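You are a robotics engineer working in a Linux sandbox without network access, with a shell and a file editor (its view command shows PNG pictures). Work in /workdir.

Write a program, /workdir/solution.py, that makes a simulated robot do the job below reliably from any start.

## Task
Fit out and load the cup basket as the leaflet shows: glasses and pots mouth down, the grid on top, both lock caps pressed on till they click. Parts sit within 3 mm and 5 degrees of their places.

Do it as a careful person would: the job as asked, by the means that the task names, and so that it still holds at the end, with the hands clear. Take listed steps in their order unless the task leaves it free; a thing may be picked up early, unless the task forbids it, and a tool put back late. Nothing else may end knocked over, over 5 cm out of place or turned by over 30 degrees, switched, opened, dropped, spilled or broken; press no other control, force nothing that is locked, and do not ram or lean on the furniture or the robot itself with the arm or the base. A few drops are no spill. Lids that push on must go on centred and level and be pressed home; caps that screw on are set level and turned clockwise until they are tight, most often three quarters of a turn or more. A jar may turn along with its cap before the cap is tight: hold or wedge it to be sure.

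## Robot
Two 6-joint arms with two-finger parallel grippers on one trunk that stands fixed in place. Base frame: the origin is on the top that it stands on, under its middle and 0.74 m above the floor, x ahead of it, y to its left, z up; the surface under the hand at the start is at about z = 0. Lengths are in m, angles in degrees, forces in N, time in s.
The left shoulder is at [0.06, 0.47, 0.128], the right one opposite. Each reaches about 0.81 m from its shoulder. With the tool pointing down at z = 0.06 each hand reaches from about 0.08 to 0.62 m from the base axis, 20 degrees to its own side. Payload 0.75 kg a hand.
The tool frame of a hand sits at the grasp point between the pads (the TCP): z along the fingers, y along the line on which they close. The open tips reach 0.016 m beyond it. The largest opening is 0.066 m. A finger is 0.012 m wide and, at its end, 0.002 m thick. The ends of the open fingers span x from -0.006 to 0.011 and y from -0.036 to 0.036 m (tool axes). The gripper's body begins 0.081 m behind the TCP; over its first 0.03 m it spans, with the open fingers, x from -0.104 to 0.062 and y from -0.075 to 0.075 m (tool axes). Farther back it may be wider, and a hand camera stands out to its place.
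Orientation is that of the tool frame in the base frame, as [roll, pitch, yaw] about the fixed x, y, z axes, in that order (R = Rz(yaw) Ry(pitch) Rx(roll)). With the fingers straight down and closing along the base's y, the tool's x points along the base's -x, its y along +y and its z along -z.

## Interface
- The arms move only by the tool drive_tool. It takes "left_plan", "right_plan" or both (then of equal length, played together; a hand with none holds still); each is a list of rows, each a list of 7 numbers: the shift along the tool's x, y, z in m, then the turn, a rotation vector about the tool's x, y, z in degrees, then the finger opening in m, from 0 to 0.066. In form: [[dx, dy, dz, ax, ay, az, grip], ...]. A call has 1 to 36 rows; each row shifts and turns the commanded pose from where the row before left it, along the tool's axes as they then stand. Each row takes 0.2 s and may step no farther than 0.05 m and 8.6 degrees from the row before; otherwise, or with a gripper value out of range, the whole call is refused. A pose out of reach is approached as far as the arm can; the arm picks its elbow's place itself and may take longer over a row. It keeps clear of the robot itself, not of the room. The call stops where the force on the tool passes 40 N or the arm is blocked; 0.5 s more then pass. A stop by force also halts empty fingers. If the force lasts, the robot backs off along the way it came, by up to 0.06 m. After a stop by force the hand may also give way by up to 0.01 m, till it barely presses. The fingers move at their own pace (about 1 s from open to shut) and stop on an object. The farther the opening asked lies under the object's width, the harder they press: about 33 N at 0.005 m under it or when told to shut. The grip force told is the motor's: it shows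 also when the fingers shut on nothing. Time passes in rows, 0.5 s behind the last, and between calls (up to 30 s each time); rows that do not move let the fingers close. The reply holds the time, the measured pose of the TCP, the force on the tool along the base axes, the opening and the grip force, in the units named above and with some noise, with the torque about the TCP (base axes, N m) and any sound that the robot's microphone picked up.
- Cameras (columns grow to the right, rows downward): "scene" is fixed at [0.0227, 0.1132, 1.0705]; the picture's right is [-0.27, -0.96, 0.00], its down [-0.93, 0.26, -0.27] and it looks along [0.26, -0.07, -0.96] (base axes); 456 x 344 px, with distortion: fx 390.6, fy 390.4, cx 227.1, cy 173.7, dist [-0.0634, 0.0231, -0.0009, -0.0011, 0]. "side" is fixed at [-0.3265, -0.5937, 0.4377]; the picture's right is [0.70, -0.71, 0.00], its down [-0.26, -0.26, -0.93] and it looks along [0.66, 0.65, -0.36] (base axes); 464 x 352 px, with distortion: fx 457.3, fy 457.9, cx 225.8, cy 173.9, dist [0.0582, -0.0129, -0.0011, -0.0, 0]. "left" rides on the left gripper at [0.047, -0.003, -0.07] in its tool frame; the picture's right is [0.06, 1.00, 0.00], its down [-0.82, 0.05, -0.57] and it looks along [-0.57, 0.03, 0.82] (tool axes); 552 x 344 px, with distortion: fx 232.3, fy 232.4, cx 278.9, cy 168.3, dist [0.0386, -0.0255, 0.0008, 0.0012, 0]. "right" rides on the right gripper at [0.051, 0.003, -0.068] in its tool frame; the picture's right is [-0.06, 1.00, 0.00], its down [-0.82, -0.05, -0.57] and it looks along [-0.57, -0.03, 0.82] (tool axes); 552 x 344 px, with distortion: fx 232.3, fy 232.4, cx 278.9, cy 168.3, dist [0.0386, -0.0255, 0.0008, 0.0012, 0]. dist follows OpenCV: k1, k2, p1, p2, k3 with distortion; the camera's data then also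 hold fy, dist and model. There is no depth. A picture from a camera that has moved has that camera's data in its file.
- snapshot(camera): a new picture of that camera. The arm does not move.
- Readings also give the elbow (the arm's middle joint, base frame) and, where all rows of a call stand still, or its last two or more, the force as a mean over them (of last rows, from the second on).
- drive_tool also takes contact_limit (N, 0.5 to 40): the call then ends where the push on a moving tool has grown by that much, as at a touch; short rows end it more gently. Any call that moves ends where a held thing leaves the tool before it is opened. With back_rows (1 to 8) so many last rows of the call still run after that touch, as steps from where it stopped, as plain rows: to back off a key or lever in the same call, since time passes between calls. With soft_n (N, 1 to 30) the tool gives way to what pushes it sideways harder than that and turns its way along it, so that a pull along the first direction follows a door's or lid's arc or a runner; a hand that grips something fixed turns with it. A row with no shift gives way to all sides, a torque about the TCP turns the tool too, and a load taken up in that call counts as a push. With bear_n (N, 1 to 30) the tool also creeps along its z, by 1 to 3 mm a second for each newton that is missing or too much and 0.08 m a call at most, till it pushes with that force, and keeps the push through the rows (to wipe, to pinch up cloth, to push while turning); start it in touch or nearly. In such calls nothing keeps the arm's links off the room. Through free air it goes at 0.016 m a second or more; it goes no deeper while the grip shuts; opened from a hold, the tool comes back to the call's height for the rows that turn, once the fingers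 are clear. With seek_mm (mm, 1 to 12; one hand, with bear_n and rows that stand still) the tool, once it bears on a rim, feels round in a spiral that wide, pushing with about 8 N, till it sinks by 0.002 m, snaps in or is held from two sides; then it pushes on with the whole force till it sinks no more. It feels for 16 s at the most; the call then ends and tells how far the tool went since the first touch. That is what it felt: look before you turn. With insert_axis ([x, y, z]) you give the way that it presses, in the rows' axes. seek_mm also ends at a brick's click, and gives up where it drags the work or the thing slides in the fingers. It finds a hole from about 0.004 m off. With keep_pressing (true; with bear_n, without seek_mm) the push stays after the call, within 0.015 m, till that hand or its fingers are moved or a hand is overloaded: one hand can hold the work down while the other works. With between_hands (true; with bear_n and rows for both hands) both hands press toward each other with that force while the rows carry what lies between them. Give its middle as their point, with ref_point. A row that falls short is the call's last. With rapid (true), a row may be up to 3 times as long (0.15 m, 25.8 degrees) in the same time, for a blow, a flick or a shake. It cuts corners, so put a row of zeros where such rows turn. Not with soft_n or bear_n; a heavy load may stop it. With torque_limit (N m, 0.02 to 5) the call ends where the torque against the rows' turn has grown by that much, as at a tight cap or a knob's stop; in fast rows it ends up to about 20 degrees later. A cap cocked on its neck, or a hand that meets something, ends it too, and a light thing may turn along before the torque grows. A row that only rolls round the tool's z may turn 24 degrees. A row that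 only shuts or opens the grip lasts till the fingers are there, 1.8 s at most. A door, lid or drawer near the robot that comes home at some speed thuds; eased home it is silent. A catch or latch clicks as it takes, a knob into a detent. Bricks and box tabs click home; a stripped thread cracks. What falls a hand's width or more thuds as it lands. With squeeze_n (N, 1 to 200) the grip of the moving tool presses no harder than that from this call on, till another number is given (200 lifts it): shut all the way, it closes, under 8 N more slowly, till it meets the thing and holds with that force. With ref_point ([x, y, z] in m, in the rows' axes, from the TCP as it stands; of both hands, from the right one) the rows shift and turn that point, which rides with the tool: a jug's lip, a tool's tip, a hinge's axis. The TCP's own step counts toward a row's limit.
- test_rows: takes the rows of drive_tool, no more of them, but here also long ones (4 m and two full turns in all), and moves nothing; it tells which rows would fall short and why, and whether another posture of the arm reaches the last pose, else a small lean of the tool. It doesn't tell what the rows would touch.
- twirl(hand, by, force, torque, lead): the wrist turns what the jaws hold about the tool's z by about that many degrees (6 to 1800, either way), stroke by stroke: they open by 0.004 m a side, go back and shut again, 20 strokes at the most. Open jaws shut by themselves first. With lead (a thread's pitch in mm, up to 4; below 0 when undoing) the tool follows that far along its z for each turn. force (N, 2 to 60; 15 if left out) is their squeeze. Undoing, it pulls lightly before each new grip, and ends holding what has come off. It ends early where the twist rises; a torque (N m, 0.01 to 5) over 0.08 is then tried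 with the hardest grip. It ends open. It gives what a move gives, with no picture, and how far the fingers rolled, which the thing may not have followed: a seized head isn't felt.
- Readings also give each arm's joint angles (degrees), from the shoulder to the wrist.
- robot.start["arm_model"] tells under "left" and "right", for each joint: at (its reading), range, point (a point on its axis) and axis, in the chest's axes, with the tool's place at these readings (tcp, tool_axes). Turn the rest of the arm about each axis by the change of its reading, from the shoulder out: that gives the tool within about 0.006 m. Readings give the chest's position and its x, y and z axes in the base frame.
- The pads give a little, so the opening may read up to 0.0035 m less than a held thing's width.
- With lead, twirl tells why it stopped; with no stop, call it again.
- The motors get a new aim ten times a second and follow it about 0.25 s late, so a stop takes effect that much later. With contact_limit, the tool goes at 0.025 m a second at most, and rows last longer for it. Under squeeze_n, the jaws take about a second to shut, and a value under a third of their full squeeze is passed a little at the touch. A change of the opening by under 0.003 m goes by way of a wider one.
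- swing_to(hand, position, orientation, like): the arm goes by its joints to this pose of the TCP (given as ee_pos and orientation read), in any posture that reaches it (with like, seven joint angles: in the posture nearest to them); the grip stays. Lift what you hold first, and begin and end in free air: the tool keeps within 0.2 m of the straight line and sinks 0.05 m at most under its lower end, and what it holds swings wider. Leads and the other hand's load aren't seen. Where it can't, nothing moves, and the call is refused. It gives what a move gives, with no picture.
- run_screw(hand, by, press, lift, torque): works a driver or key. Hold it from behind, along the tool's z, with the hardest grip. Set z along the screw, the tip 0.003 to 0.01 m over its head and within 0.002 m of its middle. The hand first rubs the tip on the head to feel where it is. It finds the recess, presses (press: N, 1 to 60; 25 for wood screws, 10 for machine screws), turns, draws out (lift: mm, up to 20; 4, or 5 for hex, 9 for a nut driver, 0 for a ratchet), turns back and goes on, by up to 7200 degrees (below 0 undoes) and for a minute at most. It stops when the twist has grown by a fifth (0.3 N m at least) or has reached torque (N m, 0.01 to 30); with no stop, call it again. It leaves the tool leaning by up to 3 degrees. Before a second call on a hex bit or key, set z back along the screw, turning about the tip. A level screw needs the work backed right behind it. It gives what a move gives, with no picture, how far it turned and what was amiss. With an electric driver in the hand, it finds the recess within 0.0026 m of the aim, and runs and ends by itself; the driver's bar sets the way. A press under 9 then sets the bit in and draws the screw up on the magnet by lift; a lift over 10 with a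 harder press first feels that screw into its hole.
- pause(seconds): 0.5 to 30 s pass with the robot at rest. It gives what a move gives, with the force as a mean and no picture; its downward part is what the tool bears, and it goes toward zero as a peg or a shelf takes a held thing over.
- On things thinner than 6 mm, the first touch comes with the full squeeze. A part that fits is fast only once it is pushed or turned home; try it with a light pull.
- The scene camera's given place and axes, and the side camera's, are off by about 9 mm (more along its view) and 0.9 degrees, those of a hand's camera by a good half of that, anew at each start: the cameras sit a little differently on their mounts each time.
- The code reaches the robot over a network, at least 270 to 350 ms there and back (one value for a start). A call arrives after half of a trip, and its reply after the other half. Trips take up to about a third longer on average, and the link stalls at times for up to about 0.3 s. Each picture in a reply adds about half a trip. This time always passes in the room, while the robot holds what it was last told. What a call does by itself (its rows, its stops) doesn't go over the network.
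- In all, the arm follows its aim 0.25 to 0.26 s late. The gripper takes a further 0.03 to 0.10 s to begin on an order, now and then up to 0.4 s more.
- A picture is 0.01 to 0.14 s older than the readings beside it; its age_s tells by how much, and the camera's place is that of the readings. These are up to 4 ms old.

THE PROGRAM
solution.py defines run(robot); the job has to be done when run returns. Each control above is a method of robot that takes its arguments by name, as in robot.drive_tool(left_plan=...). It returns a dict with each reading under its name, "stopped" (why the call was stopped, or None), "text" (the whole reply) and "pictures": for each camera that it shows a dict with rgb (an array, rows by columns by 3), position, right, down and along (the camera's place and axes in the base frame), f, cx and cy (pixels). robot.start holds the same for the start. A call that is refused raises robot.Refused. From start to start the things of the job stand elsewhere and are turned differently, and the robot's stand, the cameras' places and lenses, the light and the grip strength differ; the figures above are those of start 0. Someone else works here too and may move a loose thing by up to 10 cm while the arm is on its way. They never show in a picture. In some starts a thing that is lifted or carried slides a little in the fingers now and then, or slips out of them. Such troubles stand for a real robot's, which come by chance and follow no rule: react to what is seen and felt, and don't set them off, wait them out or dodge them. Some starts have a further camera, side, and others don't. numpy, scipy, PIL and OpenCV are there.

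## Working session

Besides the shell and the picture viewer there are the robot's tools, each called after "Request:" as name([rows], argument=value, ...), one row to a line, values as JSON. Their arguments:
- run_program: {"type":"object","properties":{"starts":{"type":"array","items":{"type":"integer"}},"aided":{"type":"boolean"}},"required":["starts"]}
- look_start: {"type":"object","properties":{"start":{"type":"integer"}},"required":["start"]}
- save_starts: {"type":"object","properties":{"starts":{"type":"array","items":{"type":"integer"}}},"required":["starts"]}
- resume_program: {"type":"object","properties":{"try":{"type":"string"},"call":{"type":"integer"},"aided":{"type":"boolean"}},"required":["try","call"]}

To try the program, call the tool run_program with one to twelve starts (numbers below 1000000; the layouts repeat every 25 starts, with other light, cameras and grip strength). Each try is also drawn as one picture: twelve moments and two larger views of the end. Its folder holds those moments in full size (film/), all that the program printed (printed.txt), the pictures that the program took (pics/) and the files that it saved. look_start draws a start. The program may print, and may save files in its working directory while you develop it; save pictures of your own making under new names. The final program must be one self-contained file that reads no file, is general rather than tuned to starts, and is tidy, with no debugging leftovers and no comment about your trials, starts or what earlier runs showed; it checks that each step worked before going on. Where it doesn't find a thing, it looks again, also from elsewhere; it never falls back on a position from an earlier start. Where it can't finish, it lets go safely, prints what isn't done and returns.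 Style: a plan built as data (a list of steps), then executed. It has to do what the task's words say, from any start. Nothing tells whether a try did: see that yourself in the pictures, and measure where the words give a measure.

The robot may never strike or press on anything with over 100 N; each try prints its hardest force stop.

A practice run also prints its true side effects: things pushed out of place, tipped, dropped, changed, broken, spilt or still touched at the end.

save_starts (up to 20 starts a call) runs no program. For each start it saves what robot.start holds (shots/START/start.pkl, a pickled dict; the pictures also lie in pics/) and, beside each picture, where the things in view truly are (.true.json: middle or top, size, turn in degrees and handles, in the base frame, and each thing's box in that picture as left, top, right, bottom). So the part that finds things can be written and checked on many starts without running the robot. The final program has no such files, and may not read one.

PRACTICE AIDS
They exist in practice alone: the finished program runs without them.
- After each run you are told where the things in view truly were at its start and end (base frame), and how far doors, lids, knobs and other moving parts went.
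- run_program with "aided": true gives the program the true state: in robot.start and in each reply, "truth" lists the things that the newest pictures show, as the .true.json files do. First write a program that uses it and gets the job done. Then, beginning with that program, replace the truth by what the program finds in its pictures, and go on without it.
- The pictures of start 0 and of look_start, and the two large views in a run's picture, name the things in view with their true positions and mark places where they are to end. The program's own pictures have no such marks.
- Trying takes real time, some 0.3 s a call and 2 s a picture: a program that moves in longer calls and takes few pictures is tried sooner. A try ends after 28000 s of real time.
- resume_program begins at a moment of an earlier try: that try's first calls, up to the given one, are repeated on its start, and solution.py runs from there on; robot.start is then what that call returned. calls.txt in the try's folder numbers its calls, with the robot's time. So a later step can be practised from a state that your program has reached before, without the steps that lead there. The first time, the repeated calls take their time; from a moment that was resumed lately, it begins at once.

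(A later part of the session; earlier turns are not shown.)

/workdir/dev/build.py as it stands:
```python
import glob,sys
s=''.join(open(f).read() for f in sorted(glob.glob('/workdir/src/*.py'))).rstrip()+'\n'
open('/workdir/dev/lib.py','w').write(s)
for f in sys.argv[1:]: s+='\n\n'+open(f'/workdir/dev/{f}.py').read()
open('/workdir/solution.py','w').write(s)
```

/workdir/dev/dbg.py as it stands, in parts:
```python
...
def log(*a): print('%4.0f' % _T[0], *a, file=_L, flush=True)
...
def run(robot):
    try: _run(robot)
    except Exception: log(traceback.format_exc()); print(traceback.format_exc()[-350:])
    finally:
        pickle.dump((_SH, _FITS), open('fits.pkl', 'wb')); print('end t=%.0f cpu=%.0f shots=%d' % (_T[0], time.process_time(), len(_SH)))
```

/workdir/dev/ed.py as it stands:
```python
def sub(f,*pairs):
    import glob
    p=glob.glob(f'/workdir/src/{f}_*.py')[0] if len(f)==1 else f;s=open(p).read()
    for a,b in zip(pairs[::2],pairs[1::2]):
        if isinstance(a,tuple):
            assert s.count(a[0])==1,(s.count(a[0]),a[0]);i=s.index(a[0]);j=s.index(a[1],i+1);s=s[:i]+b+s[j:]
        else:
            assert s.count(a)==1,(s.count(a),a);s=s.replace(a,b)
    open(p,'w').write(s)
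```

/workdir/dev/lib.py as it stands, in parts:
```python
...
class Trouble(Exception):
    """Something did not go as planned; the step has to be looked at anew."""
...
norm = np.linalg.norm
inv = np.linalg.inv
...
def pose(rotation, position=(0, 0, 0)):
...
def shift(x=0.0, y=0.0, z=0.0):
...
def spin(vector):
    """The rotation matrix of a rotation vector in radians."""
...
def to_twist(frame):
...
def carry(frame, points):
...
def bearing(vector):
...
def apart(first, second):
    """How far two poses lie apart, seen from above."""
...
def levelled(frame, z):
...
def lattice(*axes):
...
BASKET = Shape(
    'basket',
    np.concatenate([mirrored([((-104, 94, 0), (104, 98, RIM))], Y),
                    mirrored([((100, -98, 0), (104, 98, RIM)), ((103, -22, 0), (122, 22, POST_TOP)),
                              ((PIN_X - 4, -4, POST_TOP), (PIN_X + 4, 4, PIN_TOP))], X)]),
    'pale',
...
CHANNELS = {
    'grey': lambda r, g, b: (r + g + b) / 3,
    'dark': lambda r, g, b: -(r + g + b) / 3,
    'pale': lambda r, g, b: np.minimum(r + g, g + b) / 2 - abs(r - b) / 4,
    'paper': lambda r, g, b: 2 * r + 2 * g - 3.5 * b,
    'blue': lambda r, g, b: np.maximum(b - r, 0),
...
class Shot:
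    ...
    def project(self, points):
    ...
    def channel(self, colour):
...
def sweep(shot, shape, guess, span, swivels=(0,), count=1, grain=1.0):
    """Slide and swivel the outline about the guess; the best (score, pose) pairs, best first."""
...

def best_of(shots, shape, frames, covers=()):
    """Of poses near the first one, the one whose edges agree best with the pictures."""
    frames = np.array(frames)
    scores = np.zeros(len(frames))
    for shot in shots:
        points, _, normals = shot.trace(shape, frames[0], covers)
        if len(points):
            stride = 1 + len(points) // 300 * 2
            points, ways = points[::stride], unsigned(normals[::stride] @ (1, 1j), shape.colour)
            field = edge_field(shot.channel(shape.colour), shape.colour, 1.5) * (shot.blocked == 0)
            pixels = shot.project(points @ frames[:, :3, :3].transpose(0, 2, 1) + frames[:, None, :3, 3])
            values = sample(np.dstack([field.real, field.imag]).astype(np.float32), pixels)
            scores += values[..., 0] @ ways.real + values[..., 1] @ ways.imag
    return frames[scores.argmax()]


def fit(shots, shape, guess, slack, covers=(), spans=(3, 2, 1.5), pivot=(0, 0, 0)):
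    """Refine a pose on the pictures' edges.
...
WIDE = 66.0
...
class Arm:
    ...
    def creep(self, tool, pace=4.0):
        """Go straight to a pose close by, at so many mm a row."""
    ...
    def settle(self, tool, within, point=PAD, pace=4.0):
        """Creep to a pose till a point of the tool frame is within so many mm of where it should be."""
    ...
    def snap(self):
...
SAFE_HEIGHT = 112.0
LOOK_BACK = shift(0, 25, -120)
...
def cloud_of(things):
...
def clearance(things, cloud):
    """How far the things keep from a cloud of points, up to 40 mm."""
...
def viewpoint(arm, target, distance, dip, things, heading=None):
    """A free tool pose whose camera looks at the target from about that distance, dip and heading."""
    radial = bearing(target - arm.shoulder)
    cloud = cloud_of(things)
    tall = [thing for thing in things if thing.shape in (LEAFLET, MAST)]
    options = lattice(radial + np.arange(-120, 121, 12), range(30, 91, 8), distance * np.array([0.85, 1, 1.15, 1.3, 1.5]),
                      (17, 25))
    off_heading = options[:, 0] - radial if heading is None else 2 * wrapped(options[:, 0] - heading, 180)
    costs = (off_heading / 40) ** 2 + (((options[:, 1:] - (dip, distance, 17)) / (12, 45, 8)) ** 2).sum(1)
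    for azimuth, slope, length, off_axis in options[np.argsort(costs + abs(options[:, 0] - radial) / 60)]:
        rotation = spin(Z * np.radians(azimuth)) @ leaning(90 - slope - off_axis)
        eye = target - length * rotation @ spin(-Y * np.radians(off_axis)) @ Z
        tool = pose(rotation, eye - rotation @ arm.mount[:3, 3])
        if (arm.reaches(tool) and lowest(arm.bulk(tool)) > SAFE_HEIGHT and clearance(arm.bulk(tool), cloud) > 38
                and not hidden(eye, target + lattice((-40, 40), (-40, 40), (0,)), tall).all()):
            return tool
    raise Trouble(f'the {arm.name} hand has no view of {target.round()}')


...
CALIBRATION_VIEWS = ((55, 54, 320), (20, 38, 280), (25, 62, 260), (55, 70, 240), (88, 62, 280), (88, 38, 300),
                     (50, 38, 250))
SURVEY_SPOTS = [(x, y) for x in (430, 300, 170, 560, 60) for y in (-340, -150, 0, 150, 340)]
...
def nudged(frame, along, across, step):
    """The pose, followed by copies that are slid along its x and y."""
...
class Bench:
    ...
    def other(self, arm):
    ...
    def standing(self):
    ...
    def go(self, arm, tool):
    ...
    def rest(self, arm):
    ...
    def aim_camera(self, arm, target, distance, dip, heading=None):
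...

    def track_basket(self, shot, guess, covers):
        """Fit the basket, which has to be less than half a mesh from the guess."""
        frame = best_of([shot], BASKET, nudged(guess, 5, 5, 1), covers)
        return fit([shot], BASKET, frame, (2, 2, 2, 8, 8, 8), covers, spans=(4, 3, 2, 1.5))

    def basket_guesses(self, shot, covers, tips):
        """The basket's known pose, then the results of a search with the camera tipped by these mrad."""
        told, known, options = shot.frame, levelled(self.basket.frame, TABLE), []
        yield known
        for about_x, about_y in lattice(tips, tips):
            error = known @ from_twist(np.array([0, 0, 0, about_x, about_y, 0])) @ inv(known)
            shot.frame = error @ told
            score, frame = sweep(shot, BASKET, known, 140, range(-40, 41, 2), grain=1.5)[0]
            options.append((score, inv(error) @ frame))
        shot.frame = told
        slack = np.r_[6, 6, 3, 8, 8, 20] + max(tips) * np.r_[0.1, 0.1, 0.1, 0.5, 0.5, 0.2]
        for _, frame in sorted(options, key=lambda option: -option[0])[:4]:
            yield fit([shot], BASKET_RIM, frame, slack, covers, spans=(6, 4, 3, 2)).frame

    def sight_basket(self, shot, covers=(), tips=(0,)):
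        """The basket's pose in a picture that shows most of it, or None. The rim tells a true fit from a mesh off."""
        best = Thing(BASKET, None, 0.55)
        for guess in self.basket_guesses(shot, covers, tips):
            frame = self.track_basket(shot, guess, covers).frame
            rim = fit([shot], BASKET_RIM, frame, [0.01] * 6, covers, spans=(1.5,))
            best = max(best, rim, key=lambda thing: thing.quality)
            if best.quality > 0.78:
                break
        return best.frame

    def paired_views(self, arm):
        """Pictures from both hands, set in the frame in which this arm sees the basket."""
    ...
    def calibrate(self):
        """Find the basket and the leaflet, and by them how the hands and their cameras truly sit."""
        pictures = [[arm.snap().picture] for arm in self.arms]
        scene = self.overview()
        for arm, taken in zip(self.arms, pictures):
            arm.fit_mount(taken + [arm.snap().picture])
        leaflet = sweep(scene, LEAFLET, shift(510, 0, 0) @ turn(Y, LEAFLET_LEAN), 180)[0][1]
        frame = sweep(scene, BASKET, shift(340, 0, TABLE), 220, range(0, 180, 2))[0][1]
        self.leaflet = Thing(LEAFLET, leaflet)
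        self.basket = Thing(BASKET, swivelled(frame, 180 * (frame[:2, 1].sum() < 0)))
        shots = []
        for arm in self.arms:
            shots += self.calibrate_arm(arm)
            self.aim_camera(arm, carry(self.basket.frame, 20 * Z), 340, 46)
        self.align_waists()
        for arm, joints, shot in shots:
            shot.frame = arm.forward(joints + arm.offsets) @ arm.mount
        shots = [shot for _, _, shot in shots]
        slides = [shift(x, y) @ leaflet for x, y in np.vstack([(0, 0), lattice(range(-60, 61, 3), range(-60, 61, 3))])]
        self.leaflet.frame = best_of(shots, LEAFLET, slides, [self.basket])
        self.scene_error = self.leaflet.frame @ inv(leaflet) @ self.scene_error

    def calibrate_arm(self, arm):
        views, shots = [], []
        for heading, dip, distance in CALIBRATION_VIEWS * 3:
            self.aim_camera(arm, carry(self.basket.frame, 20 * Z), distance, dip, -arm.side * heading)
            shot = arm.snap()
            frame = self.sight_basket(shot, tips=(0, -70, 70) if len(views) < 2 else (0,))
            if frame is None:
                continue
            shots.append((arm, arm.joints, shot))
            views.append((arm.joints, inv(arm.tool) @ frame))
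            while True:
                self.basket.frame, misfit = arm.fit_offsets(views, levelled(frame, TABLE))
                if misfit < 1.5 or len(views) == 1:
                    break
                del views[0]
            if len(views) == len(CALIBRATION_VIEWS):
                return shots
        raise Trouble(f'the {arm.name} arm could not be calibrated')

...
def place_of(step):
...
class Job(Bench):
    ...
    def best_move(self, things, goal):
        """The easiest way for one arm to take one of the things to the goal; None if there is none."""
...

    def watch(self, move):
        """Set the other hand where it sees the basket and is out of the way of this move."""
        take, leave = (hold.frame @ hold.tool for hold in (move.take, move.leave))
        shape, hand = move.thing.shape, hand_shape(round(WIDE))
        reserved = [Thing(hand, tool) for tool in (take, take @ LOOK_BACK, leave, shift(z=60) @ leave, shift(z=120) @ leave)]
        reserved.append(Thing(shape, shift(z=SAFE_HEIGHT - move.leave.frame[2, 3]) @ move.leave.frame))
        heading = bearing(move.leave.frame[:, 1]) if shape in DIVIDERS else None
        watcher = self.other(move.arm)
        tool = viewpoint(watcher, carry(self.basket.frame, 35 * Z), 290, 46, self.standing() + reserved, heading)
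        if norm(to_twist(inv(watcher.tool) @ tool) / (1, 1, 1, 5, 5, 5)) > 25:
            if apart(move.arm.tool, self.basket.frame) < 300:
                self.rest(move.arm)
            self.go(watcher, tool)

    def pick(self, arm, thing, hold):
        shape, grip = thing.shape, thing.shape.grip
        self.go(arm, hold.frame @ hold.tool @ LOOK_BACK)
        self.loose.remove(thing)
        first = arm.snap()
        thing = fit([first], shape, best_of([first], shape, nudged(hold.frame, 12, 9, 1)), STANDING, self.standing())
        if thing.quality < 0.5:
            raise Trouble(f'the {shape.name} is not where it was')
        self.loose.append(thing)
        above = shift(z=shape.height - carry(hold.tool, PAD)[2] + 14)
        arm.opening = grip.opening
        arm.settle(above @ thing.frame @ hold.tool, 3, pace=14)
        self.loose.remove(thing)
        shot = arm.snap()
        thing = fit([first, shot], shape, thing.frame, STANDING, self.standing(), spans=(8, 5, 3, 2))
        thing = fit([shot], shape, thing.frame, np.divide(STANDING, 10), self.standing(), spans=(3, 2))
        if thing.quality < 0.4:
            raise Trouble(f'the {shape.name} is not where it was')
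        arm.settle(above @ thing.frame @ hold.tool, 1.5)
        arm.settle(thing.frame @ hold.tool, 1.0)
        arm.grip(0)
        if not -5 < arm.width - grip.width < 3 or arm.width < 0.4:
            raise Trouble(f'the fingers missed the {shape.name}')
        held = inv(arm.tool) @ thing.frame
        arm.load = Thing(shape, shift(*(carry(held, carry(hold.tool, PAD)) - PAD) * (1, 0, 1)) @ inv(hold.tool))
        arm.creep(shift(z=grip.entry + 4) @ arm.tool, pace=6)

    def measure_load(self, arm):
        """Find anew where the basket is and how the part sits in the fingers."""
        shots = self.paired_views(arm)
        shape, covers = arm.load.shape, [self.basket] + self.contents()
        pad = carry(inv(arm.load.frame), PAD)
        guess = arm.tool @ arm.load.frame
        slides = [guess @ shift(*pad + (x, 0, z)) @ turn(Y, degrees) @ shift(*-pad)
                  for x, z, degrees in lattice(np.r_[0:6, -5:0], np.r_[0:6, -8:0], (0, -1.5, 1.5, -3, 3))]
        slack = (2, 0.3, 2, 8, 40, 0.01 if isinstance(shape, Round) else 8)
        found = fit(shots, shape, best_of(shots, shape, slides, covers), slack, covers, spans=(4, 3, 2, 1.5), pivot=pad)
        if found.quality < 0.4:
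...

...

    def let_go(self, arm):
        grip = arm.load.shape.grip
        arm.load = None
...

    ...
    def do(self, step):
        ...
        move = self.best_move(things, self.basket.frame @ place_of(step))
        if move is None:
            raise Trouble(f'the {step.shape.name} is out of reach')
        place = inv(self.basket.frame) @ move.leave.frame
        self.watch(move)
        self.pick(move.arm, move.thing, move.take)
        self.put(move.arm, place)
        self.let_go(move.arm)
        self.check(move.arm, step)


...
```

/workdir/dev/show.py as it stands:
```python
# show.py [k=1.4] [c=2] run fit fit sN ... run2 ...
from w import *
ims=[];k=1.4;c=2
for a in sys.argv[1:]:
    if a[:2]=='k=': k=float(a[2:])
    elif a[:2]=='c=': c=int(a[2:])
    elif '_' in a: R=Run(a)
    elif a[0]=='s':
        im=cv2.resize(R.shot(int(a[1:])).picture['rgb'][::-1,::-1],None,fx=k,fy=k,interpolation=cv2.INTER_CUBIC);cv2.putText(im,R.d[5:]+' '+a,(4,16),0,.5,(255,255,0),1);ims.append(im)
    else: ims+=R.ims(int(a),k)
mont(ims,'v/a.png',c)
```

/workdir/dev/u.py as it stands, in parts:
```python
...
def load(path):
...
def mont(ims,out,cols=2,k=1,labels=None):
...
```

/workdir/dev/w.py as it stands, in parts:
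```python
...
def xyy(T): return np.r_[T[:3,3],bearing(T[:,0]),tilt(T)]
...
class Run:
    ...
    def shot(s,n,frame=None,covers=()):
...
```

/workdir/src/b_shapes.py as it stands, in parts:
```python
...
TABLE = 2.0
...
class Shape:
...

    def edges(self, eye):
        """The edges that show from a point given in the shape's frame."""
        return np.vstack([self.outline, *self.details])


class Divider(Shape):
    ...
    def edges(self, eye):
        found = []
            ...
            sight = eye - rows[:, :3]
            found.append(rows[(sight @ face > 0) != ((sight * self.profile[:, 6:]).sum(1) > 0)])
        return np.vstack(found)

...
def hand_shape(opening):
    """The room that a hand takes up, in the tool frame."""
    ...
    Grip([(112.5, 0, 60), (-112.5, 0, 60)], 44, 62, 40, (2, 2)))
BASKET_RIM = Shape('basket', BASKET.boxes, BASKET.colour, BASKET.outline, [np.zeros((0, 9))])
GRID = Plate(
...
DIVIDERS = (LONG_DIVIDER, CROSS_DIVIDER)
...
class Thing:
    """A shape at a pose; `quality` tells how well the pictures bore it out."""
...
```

View /workdir/v/a.png

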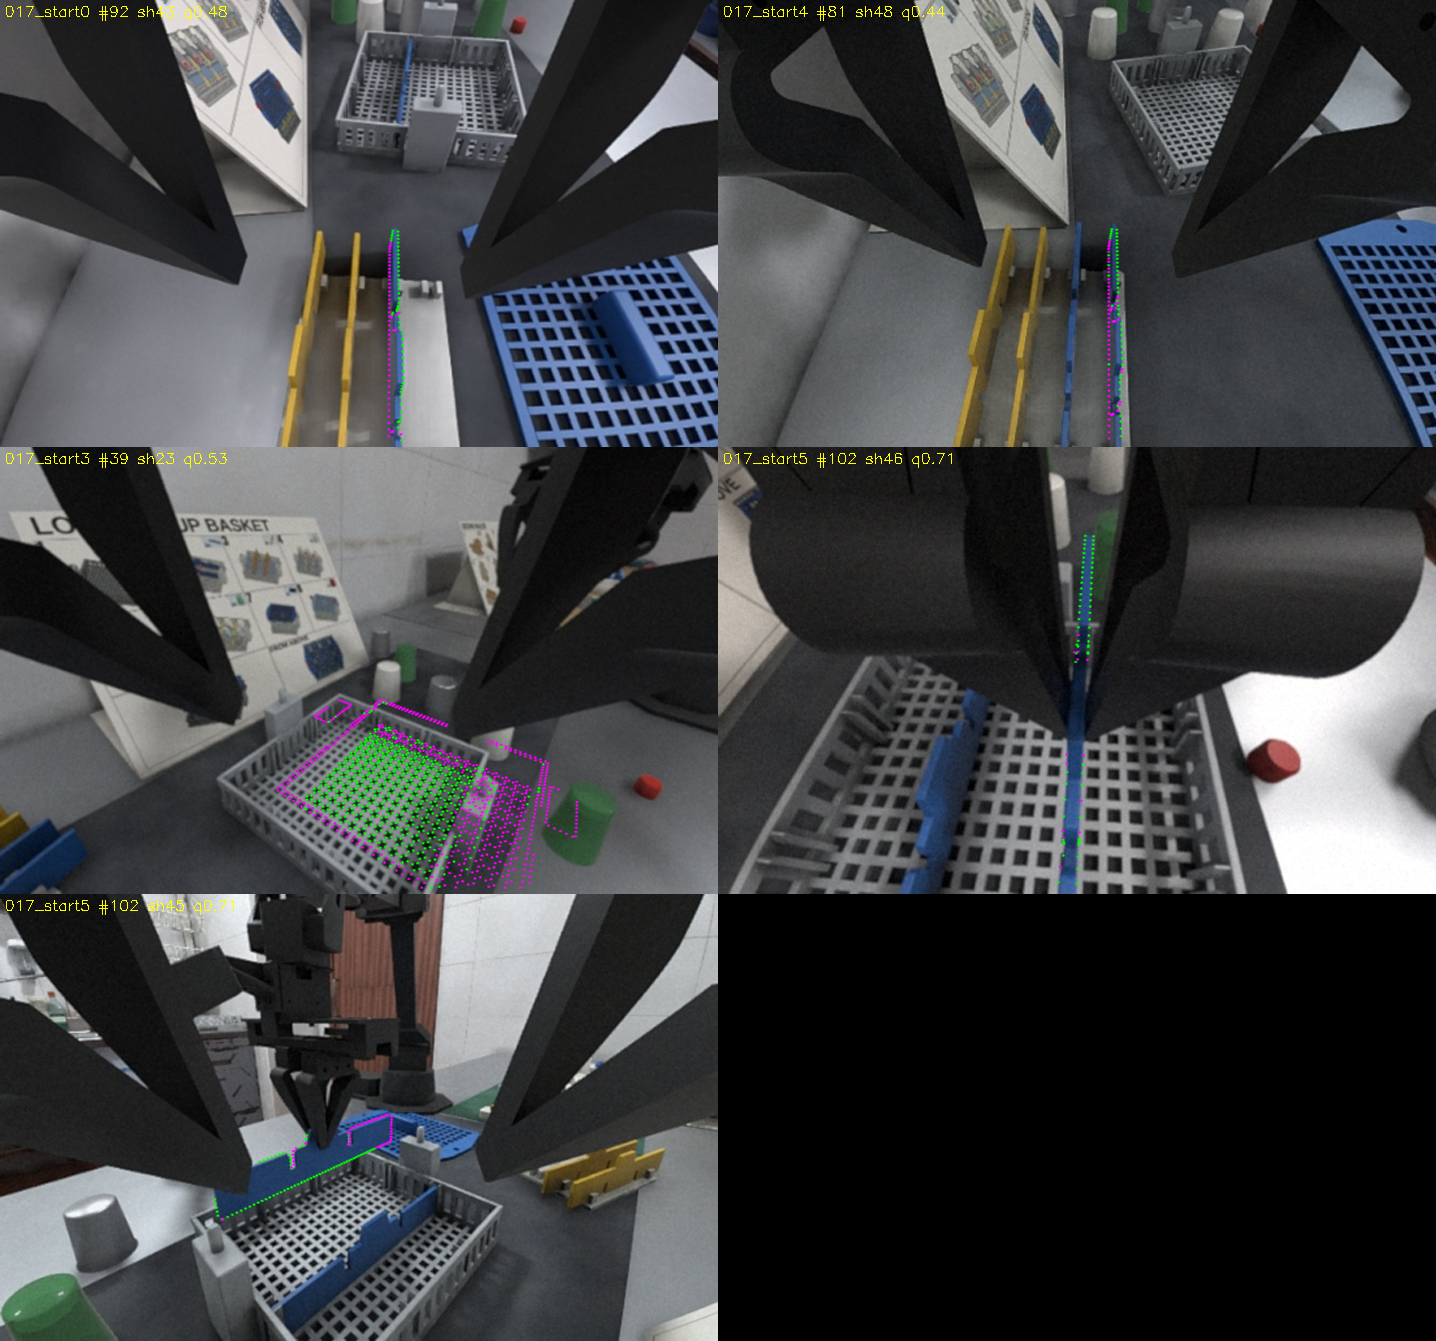

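```bash
cd /workdir && cat > dev/t.py <<'E'
from w import *
import lib
R=Run('017_start3');S,shape,f,c=R.fit(36)
for g in (1.5,1,.7): print(g,[(round(s,2),xyy(fr)) for s,fr in sweep(S[0],BASKET,levelled(f['guess'],2),140,range(-40,41,2),3,grain=g)])
ims=[]
V=[CHANNELS['blue'],lambda r,g,b:150*np.maximum(b-r,0)/(b+20),lambda r,g,b:15*np.sqrt(np.maximum(b-r,0)+2)]
for run,i in (('017_start0',92),('017_start4',81),('017_start0',73),('017_start5',84),('017_start5',102),('017_start5',92)):
    R=Run(run);o=''
    for v in V:
        CHANNELS['blue']=v;S,shape,f,c=R.fit(i)
        t=fit(S,shape,f['guess'],f['slack'],c,pivot=f['pivot'] if f['pivot'] is not None else (0,0,0));o+=' %.2f %s'%(t.quality,to_twist(inv(f['guess'])@t.frame).round(1))
        if i in (92,81) and run[-1]!='5':
            u=S[0].project(carry(t.frame,[(0,0,20)]))[0].astype(int);crop=lambda im:im[max(u[1]-50,0):u[1]+70,u[0]-35:u[0]+55]
            if v is V[0]: ims.append(crop(S[0].picture['rgb']))
            ims.append(crop(np.clip(S[0].channel('blue')*2,0,255).astype(np.uint8)))
    print(run,i,o)
mont(ims,'v/a.png',4,3.5)
E
./py dev/t.py
```

```text
1.5 [(0.23, array([305.74,  19.47,   2.  ,   5.35,   0.  ])), (0.17, array([349.97, 147.75,   2.  ,   5.35,   0.  ])), (0.13, array([449.49, -35.82,   2.  ,   5.35,   0.  ]))]
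1 [(0.24, array([359.55,  34.22,   2.  ,   5.35,   0.  ])), (0.19, array([284.36, 141.85,   2.  ,   5.35,   0.  ])), (0.14, array([431.8 , 155.12,   2.  ,   5.35,   0.  ]))]
0.7 [(0.23, array([359.11,  34.37,   2.  ,   5.35,   0.  ])), (0.19, array([284.8 , 141.7 ,   2.  ,   5.35,   0.  ])), (0.14, array([431.35, 155.12,   2.  ,   5.35,   0.  ]))]
017_start0 92  0.48 [ 0.8  1.  -1.  -0.6  0.2 -0.4] 0.53 [ 0.5  1.4  4.3 -2.  -0.4 -6. ] 0.56 [ 0.6  0.5  0.6 -4.1 -0.1 -1.8]
017_start4 81  0.47 [ 0.4  0.2 -3.9 -2.8  0.4 -7.5] 0.47 [ -1.7   0.2  -1.9  -3.6  -0.3 -10. ] 0.61 [ 1.   0.  -1.4 -4.2  0.  -7. ]
017_start0 73  0.63 [ 0.8  0.4 -2.1 -1.2  0.5 -2.2] 0.69 [ 0.7  0.9  2.5 -0.6 -0.6 -4.7] 0.69 [ 0.4  0.4  1.1  0.1 -0.1 -3.5]
017_start5 84  0.92 [ 0.1  0.1 -0.3  3.6 -0.9 -0.5] 0.72 [  0.3  -0.5   0.5 -10.    1.    2.3] 0.90 [  0.1  -0.7  -0.  -26.2  -4.4  -0.4]
017_start5 102  0.69 [  1.6  -0.1  -0.2  -2.7 -51.5   0.5] 0.55 [  1.1   0.2  -0.3   0.4 -49.1   2.3] 0.70 [  1.6   0.1  -0.7   4.3 -57.6   2.6]
017_start5 92  0.87 [-0.2  0.2  0.9  7.   1.4 -0.4] 0.72 [ 0.5  0.   1.8 -4.1 -7.  -2.8] 0.73 [  0.1  -0.9   1.7 -23.5  -1.1  -2. ]
```

View /workdir/v/a.png

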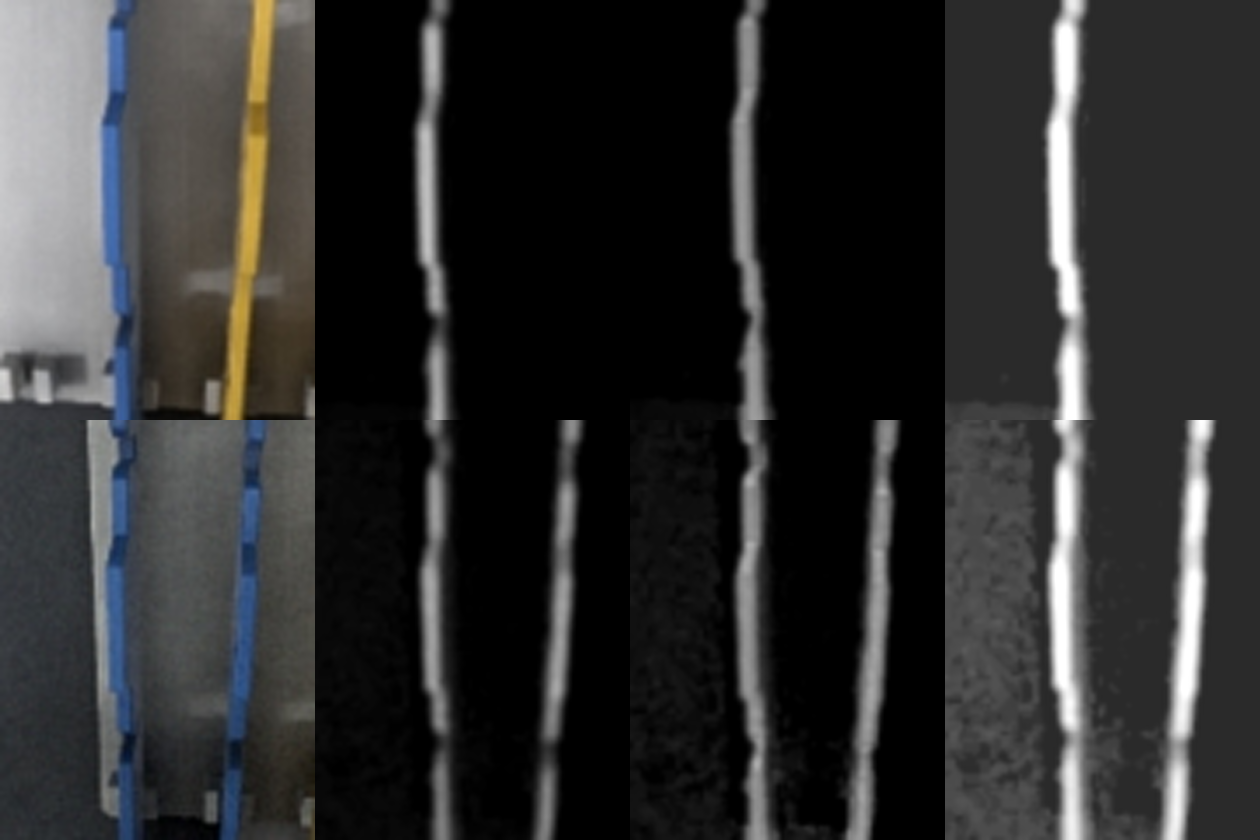

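```bash
cd /workdir && ./py - <<'E'
from ed import sub
sub('b','''    def edges(self, eye):
        found = []
''','''    def edges(self, eye):
        """A face seen at a grazing angle shows no colour, so it counts as turned away."""
        found = []
''','''            found.append(rows[(sight @ face > 0) != ((sight * self.profile[:, 6:]).sum(1) > 0)])''',
'''            facing = sight @ face > 0.2 * norm(sight, axis=1)
            found.append(rows[facing != ((sight * self.profile[:, 6:]).sum(1) > 0)])''',
"BASKET_RIM =","MESH_PITCH = (200 / 18, 188 / 16)\nBASKET_RIM =")
sub('c','''    scores = np.zeros(len(frames))
''','''    scores = np.r_[lead, np.zeros(len(frames) - 1)]
''','frames, covers=()):','frames, covers=(), lead=0.0):','agree best with the pictures."""','agree best with the pictures; the first has a lead."""')
sub('f',('    def track_basket','        shot.frame = told'),'''    def track_basket(self, shot, guess, covers):
        """Fit the basket close to the guess; its rim tells the true fit from one that is a mesh off."""
        frame = best_of([shot], BASKET, nudged(guess, 6, 6, 1), covers)
        frame = fit([shot], BASKET, frame, (2, 2, 3, 10, 10, 10), covers, spans=(4, 3, 2)).frame
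        meshes = [frame @ shift(*slide) for slide in lattice((0, -1, 1), (0, -1, 1)) * MESH_PITCH]
        frame = best_of([shot], BASKET_RIM, meshes, covers, lead=4)
        return fit([shot], BASKET, frame, (1, 1, 1, 5, 5, 5), covers, spans=(2, 1.5))

    def basket_guesses(self, shot, covers, tips):
        """The basket's known pose, then the results of a search with the camera tipped by these mrad."""
        told, known, options = shot.frame, levelled(self.basket.frame, TABLE), []
        yield known
        for about_x, about_y in lattice(tips, tips):
            shot.frame = pose(spin((about_x / 1000, about_y / 1000, 0)) @ told[:3, :3], told[:3, 3])
            score, frame = sweep(shot, BASKET, known, 140, range(-40, 41, 2))[0]
            options.append((score, told @ inv(shot.frame) @ frame))
''','covers=(), tips=(0,)):','covers=(), tips=(0, -20, 20)):',' The rim tells a true fit from a mesh off."""','"""',
'''tips=(0, -70, 70) if len(views) < 2 else (0,))''','''tips=(0, -20, 20) if views else (0, -45, 45, -90, 90))''',
'(50, 38, 250))','(50, 38, 250), (55, 46, 340))',
'''            self.aim_camera(arm, carry(self.basket.frame, 20 * Z), 340, 46)
''','')
sub('e','''    options = lattice(radial + np.arange(-120, 121, 12), range(30, 91, 8), distance * np.array([0.85, 1, 1.15, 1.3, 1.5]),
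                      (17, 25))''','''    options = lattice(radial + arm.side * np.arange(-48, 85, 12), range(30, 91, 8),
                      distance * np.array([0.85, 1, 1.15, 1.3, 1.5]), (17, 25))''')
sub('g',('    def watch','    def pick'),'''    def relay_move(self, things, goal):
        """A move to a free spot of the table from which the goal can be reached; None if there is none."""
        shape, cloud = things[0].shape, cloud_of(self.standing())
        spots = [Thing(shape, shift(x, y, TABLE)) for x, y in lattice(range(110, 480, 30), range(-210, 211, 30))]
        for spot in sorted(spots, key=lambda spot: norm(spot.frame[:2, 3] - (200, 0))):
            if clearance([spot], cloud) > 30 and self.best_move([spot], goal):
                move = self.best_move(things, spot.frame)
                if move:
                    return move
        return None

    def watch(self, move):
        """Set the other hand where it sees the basket and is out of the way of this move."""
        take, leave = (hold.frame @ hold.tool for hold in (move.take, move.leave))
        shape, hand = move.thing.shape, hand_shape(round(WIDE))
        reserved = [Thing(hand, tool) for tool in (take, take @ LOOK_BACK, leave, shift(z=60) @ leave, shift(z=120) @ leave)]
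        reserved.append(Thing(shape, shift(z=SAFE_HEIGHT - move.leave.frame[2, 3]) @ move.leave.frame))
        heading = bearing(move.leave.frame[:, 1]) if shape in DIVIDERS else None
        watcher = self.other(move.arm)
        tool = viewpoint(watcher, carry(self.basket.frame, 45 * Z), 290, 46, self.standing() + reserved, heading)
        if norm(to_twist(inv(watcher.tool) @ tool) / (1, 1, 1, 5, 5, 5)) > 25:
            if apart(move.arm.tool, self.basket.frame) < 300:
                self.rest(move.arm)
            self.go(watcher, tool)

''','''    def let_go(''','''    def set_down(self, arm, frame):
        """Stand the load on the table."""
        shape = arm.load.shape
        self.go(arm, shift(z=40) @ frame @ inv(arm.load.frame))
        self.measure_load(arm, [arm.snap()])
        arm.settle(shift(z=10) @ frame @ inv(arm.load.frame), 2)
        arm.creep(shift(z=-4) @ frame @ inv(arm.load.frame), pace=2)
        self.let_go(arm)
        self.loose.append(Thing(shape, frame))

    def let_go(''',
'''    def measure_load(self, arm):
        """Find anew where the basket is and how the part sits in the fingers."""
        shots = self.paired_views(arm)
''','''    def measure_load(self, arm, shots=None):
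        """Find anew how the part sits in the fingers."""
        shots = shots or self.paired_views(arm)
''',
'''        if move is None:
            raise Trouble(f'the {step.shape.name} is out of reach')
''','''        if move is None:
            move = isinstance(step.shape, Round) and self.relay_move(things, self.basket.frame @ place_of(step))
            if not move:
                raise Trouble(f'the {step.shape.name} is out of reach')
            self.rest(self.other(move.arm))
            self.pick(move.arm, move.thing, move.take)
            self.set_down(move.arm, move.leave.frame)
            return self.do(step)
''')
E
python3 dev/build.py dbg; ./py - <<'E'
from ed import sub
sub('dev/dbg.py',"print(traceback.format_exc()[-350:])","print('' if 'Trouble' in traceback.format_exc()[-200:] else traceback.format_exc()[-350:])")
E
python3 dev/build.py dbg
```

```text
(no output)
```

Request:
run_program(starts=[0,3,4,5,9,14], aided=true)

```text
start 0: the program ran to its end; ended at 546 s after 301 calls; force stops 0; side effects: sauce pot is still touched; picture: runs/018_start0/film.png
truly, at the start (base frame, m): 
truly, at the end (base frame, m): 
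544 the basket is not made out

end t=544 cpu=43 shots=114

start 3: the program ran to its end; ended at 84 s after 43 calls; force stops 0; side effects: none; picture: runs/018_start3/film.png
truly, at the start (base frame, m): 
truly, at the end (base frame, m): 
79 the hands disagree on the basket

end t=79 cpu=22 shots=27

start 4: the program ran to its end; ended at 332 s after 184 calls; force stops 0; side effects: cross divider is still touched; picture: runs/018_start4/film.png
truly, at the start (base frame, m): 
truly, at the end (base frame, m): 
332 the left arm has no free way

end t=332 cpu=23 shots=83

start 5: the program ran to its end; ended at 186 s after 88 calls; force stops 0; side effects: none; picture: runs/018_start5/film.png
truly, at the start (base frame, m): 
truly, at the end (base frame, m): 
186 the right arm has no free way

end t=186 cpu=27 shots=45

start 9: the program ran to its end; ended at 247 s after 126 calls; force stops 0; side effects: none; picture: runs/018_start9/film.png
truly, at the start (base frame, m): 
truly, at the end (base frame, m): 
247 the fingers missed the long divider

end t=247 cpu=25 shots=62

start 14: the program ran to its end; ended at 515 s after 296 calls; force stops 0; side effects: none; picture: runs/018_start14/film.png
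truly, at the start (base frame, m): 
truly, at the end (base frame, m): 
514 the sauce pot is out of reach

end t=514 cpu=31 shots=117
```

```bash
cd /workdir; cat > tl <<'E'
#!/bin/bash
# tl run n : last n log lines before the end
sed '/Traceback/,$d' /workdir/runs/$1/log.txt | tail -${2:-10} | cut -c1-${3:-170}
E
chmod +x tl; for s in 0 3 4 5 9; do echo == $s; ./tl 018_start$s 8; done; grep -h 'CHECK\|miss \|pick [lr]' runs/018_start14/log.txt | grep -v fit# | tail -18;  grep -h 'CHECK' runs/018_start0/log.txt; grep -h 'MAP\|CAL' runs/018_start14/log.txt
```

```text
== 0
 537    grip right 0 39.4 F [0.5 1.2 0.2]
 539    go right [308.4 123.4 128.2] [ 71.  32.  30. -13.  67.  29.]
 544     fit#347 track_basket basket [112] q0.85 [-1.1 -0.3  1.3  1.9  3.8 -6.6]
 544     fit#348 track_basket basket [112] q0.85 [-0.   0.   0.  -0.1 -0.  -0. ]
 544     fit#349 sight_basket rim [112] q0.93 
 544     fit#350 track_basket basket [113] q0.24 [ 0.3 -1.   1.2 -1.2 -3.  -0.2]
 544     fit#351 track_basket basket [113] q0.23 [-0.   0.  -0.   0.1 -0.8 -0.6]
 544 TROUBLE the basket is not made out
== 3
  79     fit#60 sight_basket rim [25] q0.07 
  79     fit#62 track_basket basket [25] q0.94 [ 0.2 -0.2 -0.3 -0.8 -2.7  1.4]
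  79     fit#63 track_basket basket [25] q0.94 [ 0.  -0.  -0.   0.1 -0.1  0. ]
  79     fit#64 sight_basket rim [25] q0.88 
  79     fit#65 track_basket basket [26] q0.97 [ 1.6  1.7 -2.3 -4.6  3.5 -1.7]
  79     fit#66 track_basket basket [26] q0.97 [ 0.   0.  -0.  -0.1  0.1 -0. ]
  79     fit#67 sight_basket rim [26] q0.92 
  79 TROUBLE the hands disagree on the basket
== 4
 324    settle left [ 0.1  0.2 -1.6 -3.8 -1.3  0.8] F [-0.2  0.3  1.9]
 324     fit#209 pick cross divider [81, 82] q0.81 [-5.6 -0.2 -2.3  3.   0.1  0.3]
 324     fit#210 pick cross divider [82] q0.88 [-0.1 -0.  -0.   0.  -0.   0.1]
 326    settle left [-0.2 -0.1 -0.8  1.  -1.6  3. ] F [-7.6  1.9 -0.8]
 328    settle left [-0.2 -0.6 -1.3  1.1 -1.6  1.9] F [ 0.1 -0.2  1.6]
 330    grip left 0 3.3 F [ 2.4 -0.4  4.2]
 332    go left [358.1  95.5 109.2] [-51.  53.  65.   0.  78. -64.]
 332 TROUBLE the left arm has no free way
== 5
 179     fit#116 track_basket basket [44] q0.92 [ 0.8 -0.2 -0.9 -1.7 -0.1 -0.8]
 179     fit#117 track_basket basket [44] q0.92 [ 0.   0.  -0.   0.1 -0.3  0. ]
 179     fit#118 check long divider [44, 43] q0.89 [ 0.5 -0.7  1.1  1.9  3.4  0.9]
 179   CHECK long divider [ 0.5 -0.7  1.1  1.9  3.4  0.9] q0.89
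 179 STEP long divider (0, -32, 4.0, 0) cpu 26
 179    go left [279.9 429.9 228. ] [-10. 104. 104.   0.  91. -10.]
 186    go right [ 140.6 -121.2  196.1] [ 95.  94. 112. -44.  54.  77.]
 186 TROUBLE the right arm has no free way
== 9
 234     fit#108 pick long divider [60] q0.50 [ 0.6 -0.4 -0.9 -2.1  0.4 -6.1]
 237    settle left [-2.   0.9 -0.2  0.5 -2.1 -1.4] F [ 0.2 -0.1  2.9]
 237     fit#109 pick long divider [60, 61] q0.69 [  4.4  -3.  -23.    0.5   1.1   6.5]
 237     fit#110 pick long divider [61] q0.84 [ 0.  -0.1  0.   0.  -0.  -0.8]
 241    settle left [-1.2  0.8 -0.6  0.6 -4.9 -3.9] F [0.4 0.2 1.1]
 245    settle left [-0.1 -0.4  0.5 -0.5 -0.1  5.3] F [ 2.2 -1.4 -1.9]
 247    grip left 0 0.0 F [ 2.1 -1.4 -2.1]
 247 TROUBLE the fingers missed the long divider
 299   miss [ 0.  -0.3 29.2 -1.9 -2.8 -0. ] F [0.2 0.5 1.5] pad [-0.9  0.  37.8] w 2.7
 310   CHECK cross divider [-0.1 -0.2  0.3  9.5  0.9  0.5] q0.88
 318   pick left [ 216.7 -190.7   -0.4   -0.     0. ] lean 35 at [ 0.  0. 43.] cost 4.5
 349   miss [-0.3  0.  49.2  1.2 -1.6  1. ] F [ 7.  -5.6 -1. ] pad [-0.2  0.3 40.7] w 40.1
 355   miss [-1.2 -0.   4.5 -5.5 38.3  3. ] F [ 3.5 -1.8 -0.2] pad [-0.9  0.2 41.6] w 40.1
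 363   CHECK cream pot [ 0.7 -0.2 -1.3 27.3 -2.5 -0. ] q0.86
 374   pick right [ 133.9 -302.5   -3.3    0.     0.1] lean 10 at [ 0.  0. 43.] cost 2.0
 403   miss [-0.2 -0.3 49.6 -0.6  0.8 -0.9] F [ 0.  -0.8 -0.1] pad [ 0.6  0.  42.7] w 39.7
 407   miss [ 1.  -0.2  5.1 -8.7 -4.9  3.7] F [0.7 0.  1.8] pad [ 0.3  0.1 43.1] w 39.7
 416   CHECK cream pot [-0.1  0.4 -1.9  3.8 -7.3  0. ] q0.92
 424   pick right [ 443.1 -188.6   -0.5   -0.     0. ] lean 0 at [ 0.  0. 43.] cost 3.1
 448   miss [ 0.4 -0.6 49.8 -1.6 -3.3  2.1] F [5.9 7.5 0.5] pad [ 0.3  0.1 44. ] w 39.3
 455   miss [ 0.5 -0.1  3.8 -0.9 -1.   2.1] F [ 5.7  7.  -1.7] pad [ 0.2  0.1 44.1] w 39.3
 463   CHECK cream pot [ 0.3 -0.5 -1.5  3.  -8.6  0. ] q0.91
 472   pick right [ 252.4 -269.8   -1.3    0.     0.1] lean 20 at [ 0.  0. 43.] cost 1.6
 496   miss [-0.4  0.1 50.4  4.1 -1.6 -0.5] F [-1.1 -2.1 -0.5] pad [ 0.8  0.3 42.5] w 39.9
 505   miss [ 0.4  0.4  3.5  1.3  8.8 -1.1] F [ 2.9  7.  -0.9] pad [ 0.5  0.2 43. ] w 39.9
 514   CHECK sauce pot [-0.8 -0.2 -1.8 -9.8 -1.2 -0. ] q0.87
 184   CHECK long divider [  0.5  -0.3  -0.3 -17.7   0.7   2.5] q0.79
 241   CHECK long divider [ 1.1  0.4  0.7 -6.1  5.  -0.5] q0.85
 290   CHECK cross divider [-0.4 -0.3  0.5  9.8  0.2 -0.3] q0.82
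 342   CHECK cross divider [-0.4 -0.3  0.8  8.5  1.6 -0.2] q0.84
 404   CHECK cream pot [ 0.3  0.7 -1.1 21.6  6.3 -0. ] q0.83
 464   CHECK cream pot [ -0.4  -0.4  -1.5   4.9 -10.6   0. ] q0.87
 513   CHECK cream pot [-0.4  0.6 -1.3 -5.  -7.8 -0. ] q0.92
  69 CAL [array([-11.,  -5.,  -1.,  16., -26., -14.]), array([  8.,  -6.,  -7.,  -7.,  -9., -22.])] [314.5  -7.8  -5.  -84.8   0.8] leaflet [500.  -47.1   0.    0.   30. ] [-24. -12.]
 110 MAP lock cap [ 37. 151.  -1.  -0.] 0.78; shot glass [ 142. -119.    0.    0.] 0.73; shot glass [ 335. -345.    1.   -0.] 0.59; cream pot [ 217. -191.   -0.   -0.] 0.96; sauce pot [ 314. -186.   -1.    0.] 0.91; cream pot [ 134. -303.   -3.    0.] 0.77; shot glass [ 423. -268.    1.    0.] 0.77; sauce pot [ 252. -270.   -1.    0.] 0.78; sauce pot [ 440. -348.   -1.    0.] 0.90; cream pot [ 443. -189.   -0.   -0.] 1.00; lock cap [174.  35.   0.   0.] 0.84; long divider [453. 290.   6.  98.] 1.00; long divider [482. 295.   6.  98.] 0.80; cross divider [511. 300.   6.  98.] 0.82; cross divider [542. 305.   3.  98.] 0.83; grid [302. 297.   4.  98.] 1.00 missing []
```

```bash
cd /workdir && grep 'fit#' runs/018_start3/log.txt | grep 'rim' | awk '{printf "%s %s %s %s; ", $1,$2,$5,$6}'; echo; grep -h 'MAP' runs/018_start9/log.txt; grep -h 'detect long' runs/018_start9/log.txt; ./py dev/show.py k=1.2 018_start0 348 351 018_start9 108 110 018_start3 63 $(grep 'fit#' runs/018_start3/log.txt | grep 'rim \[15\]' | tail -1 | sed 's/.*fit#\([0-9]*\).*/\1/')
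```

```text
16 fit#4 [9] q0.33; 16 fit#8 [9] q0.86; 27 fit#11 [10] q0.85; 30 fit#14 [11] q0.87; 33 fit#17 [12] q0.86; 36 fit#20 [13] q0.84; 39 fit#23 [14] q0.81; 43 fit#26 [15] q0.79; 46 fit#29 [16] q0.87; 50 fit#32 [17] q0.59; 50 fit#36 [17] q0.94; 62 fit#39 [18] q0.96; 65 fit#42 [19] q0.91; 68 fit#45 [20] q0.86; 71 fit#48 [21] q0.88; 74 fit#51 [22] q0.90; 76 fit#54 [23] q0.94; 79 fit#57 [24] q0.92; 79 fit#60 [25] q0.07; 79 fit#64 [25] q0.88; 79 fit#67 [26] q0.92; 
 224 MAP long divider [259. 399.   6. 179.] 0.71; long divider [481. 345.   7.  75.] 0.89; grid [265. 316.   3.  89.] 1.00; cross divider [543. 330.   5.  74.] 0.72; shot glass [ 330. -307.    1.    0.] 0.68; shot glass [136. -16.  -1.  -0.] 0.91; sauce pot [ 243. -246.   -1.    0.] 0.81; cream pot [ 145. -194.   -3.    0.] 0.69; sauce pot [201. -92.  -1.   0.] 0.86; shot glass [ 439. -221.    0.    0.] 0.67; cream pot [ 368. -205.   -0.    0.] 0.99; sauce pot [ 438. -307.   -1.    0.] 0.85; cream pot [ 412. -132.   -0.    0.] 0.99; lock cap [144.  92.  -0.  -0.] 0.66; lock cap [ 42. 196.   1.   0.] 0.72; cross divider [511. 337.   4.  74.] 0.84 missing []
  79     fit#57 detect long divider [29] q0.88 [ 0.6 -0.6  2.1 -0.1  0.1 11.2]
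  79     fit#58 detect long divider [29] q0.31 [ -0.3   0.   -0.7  -0.1  -0.1 -18.8]
 100     fit#85 detect long divider [34] q0.37 [ -1.6   0.2   1.   -0.1  -0.1 -13.9]
 100     fit#86 detect long divider [34] q0.85 [-0.6 -0.1 -0.1 -1.9  0.1 17.7]
 100     fit#87 detect long divider [34] q0.62 [-2.4  0.4 -0.  -1.3  0.  15.8]
 100     fit#88 detect long divider [34] q0.88 [ 1.2 -0.3  1.4 -0.   0.  18.4]
 100     fit#89 detect long divider [34] q0.74 [ 0.6  0.2 -0.1 -1.9  0.2 17.9]
 168     fit#92 detect long divider [48] q0.56 [ 4.  -0.1  0.1 -1.6  0.1 18.6]
 168     fit#93 detect long divider [48] q0.61 [ 0.9 -0.5 -0.5 -2.2  0.  17. ]
 168     fit#94 detect long divider [48] q0.37 [ 0.5 -0.2  1.5 -0.4  0.1 10.4]
 171     fit#95 detect long divider [49] q0.34 [  1.8   0.   -0.4  -0.6  -0.2 -11.2]
 171     fit#96 detect long divider [49] q0.43 [ 2.6 -2.6  3.5  1.  -0.  13.8]
 171     fit#97 detect long divider [49] q0.44 [-3.2 -0.2 -1.7  1.2  0.  13.6]
 171     fit#98 detect long divider [49] q0.62 [-0.3  0.9  0.3 -0.6 -0.1 16.2]
 171     fit#99 detect long divider [49] q0.47 [ 0.5  2.4  1.8  0.4 -0.2 14.7]
 197     fit#100 detect long divider [54] q0.89 [ 0.2 -0.1  1.5  0.2 -0.  10.9]
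 197     fit#101 detect long divider [54] q0.37 [-0.7  0.1 -1.7 -0.4 -0.1  9.1]
 220     fit#102 detect long divider [58] q0.55 [ 3.5 -0.1 -0.7  2.7 -0.1 18. ]
 224     fit#103 detect long divider [59] q0.28 [-1.8  0.3 -3.8 -0.1 -0.3 15. ]
 224     fit#104 detect long divider [59] q0.50 [-0.4  0.8 -0.3  0.6  1.  14.8]
 224     fit#105 detect long divider [59] q0.48 [ 4.3 -0.7 -0.8  0.5 -0.2 13.1]
 224     fit#106 detect long divider [59] q0.43 [ 3.9  0.3 -0.9  0.4 -0.3  9.8]
 224     fit#107 detect long divider [59] q0.71 [ 1.2 -0.5  0.6  1.4  0.  17.5]
```

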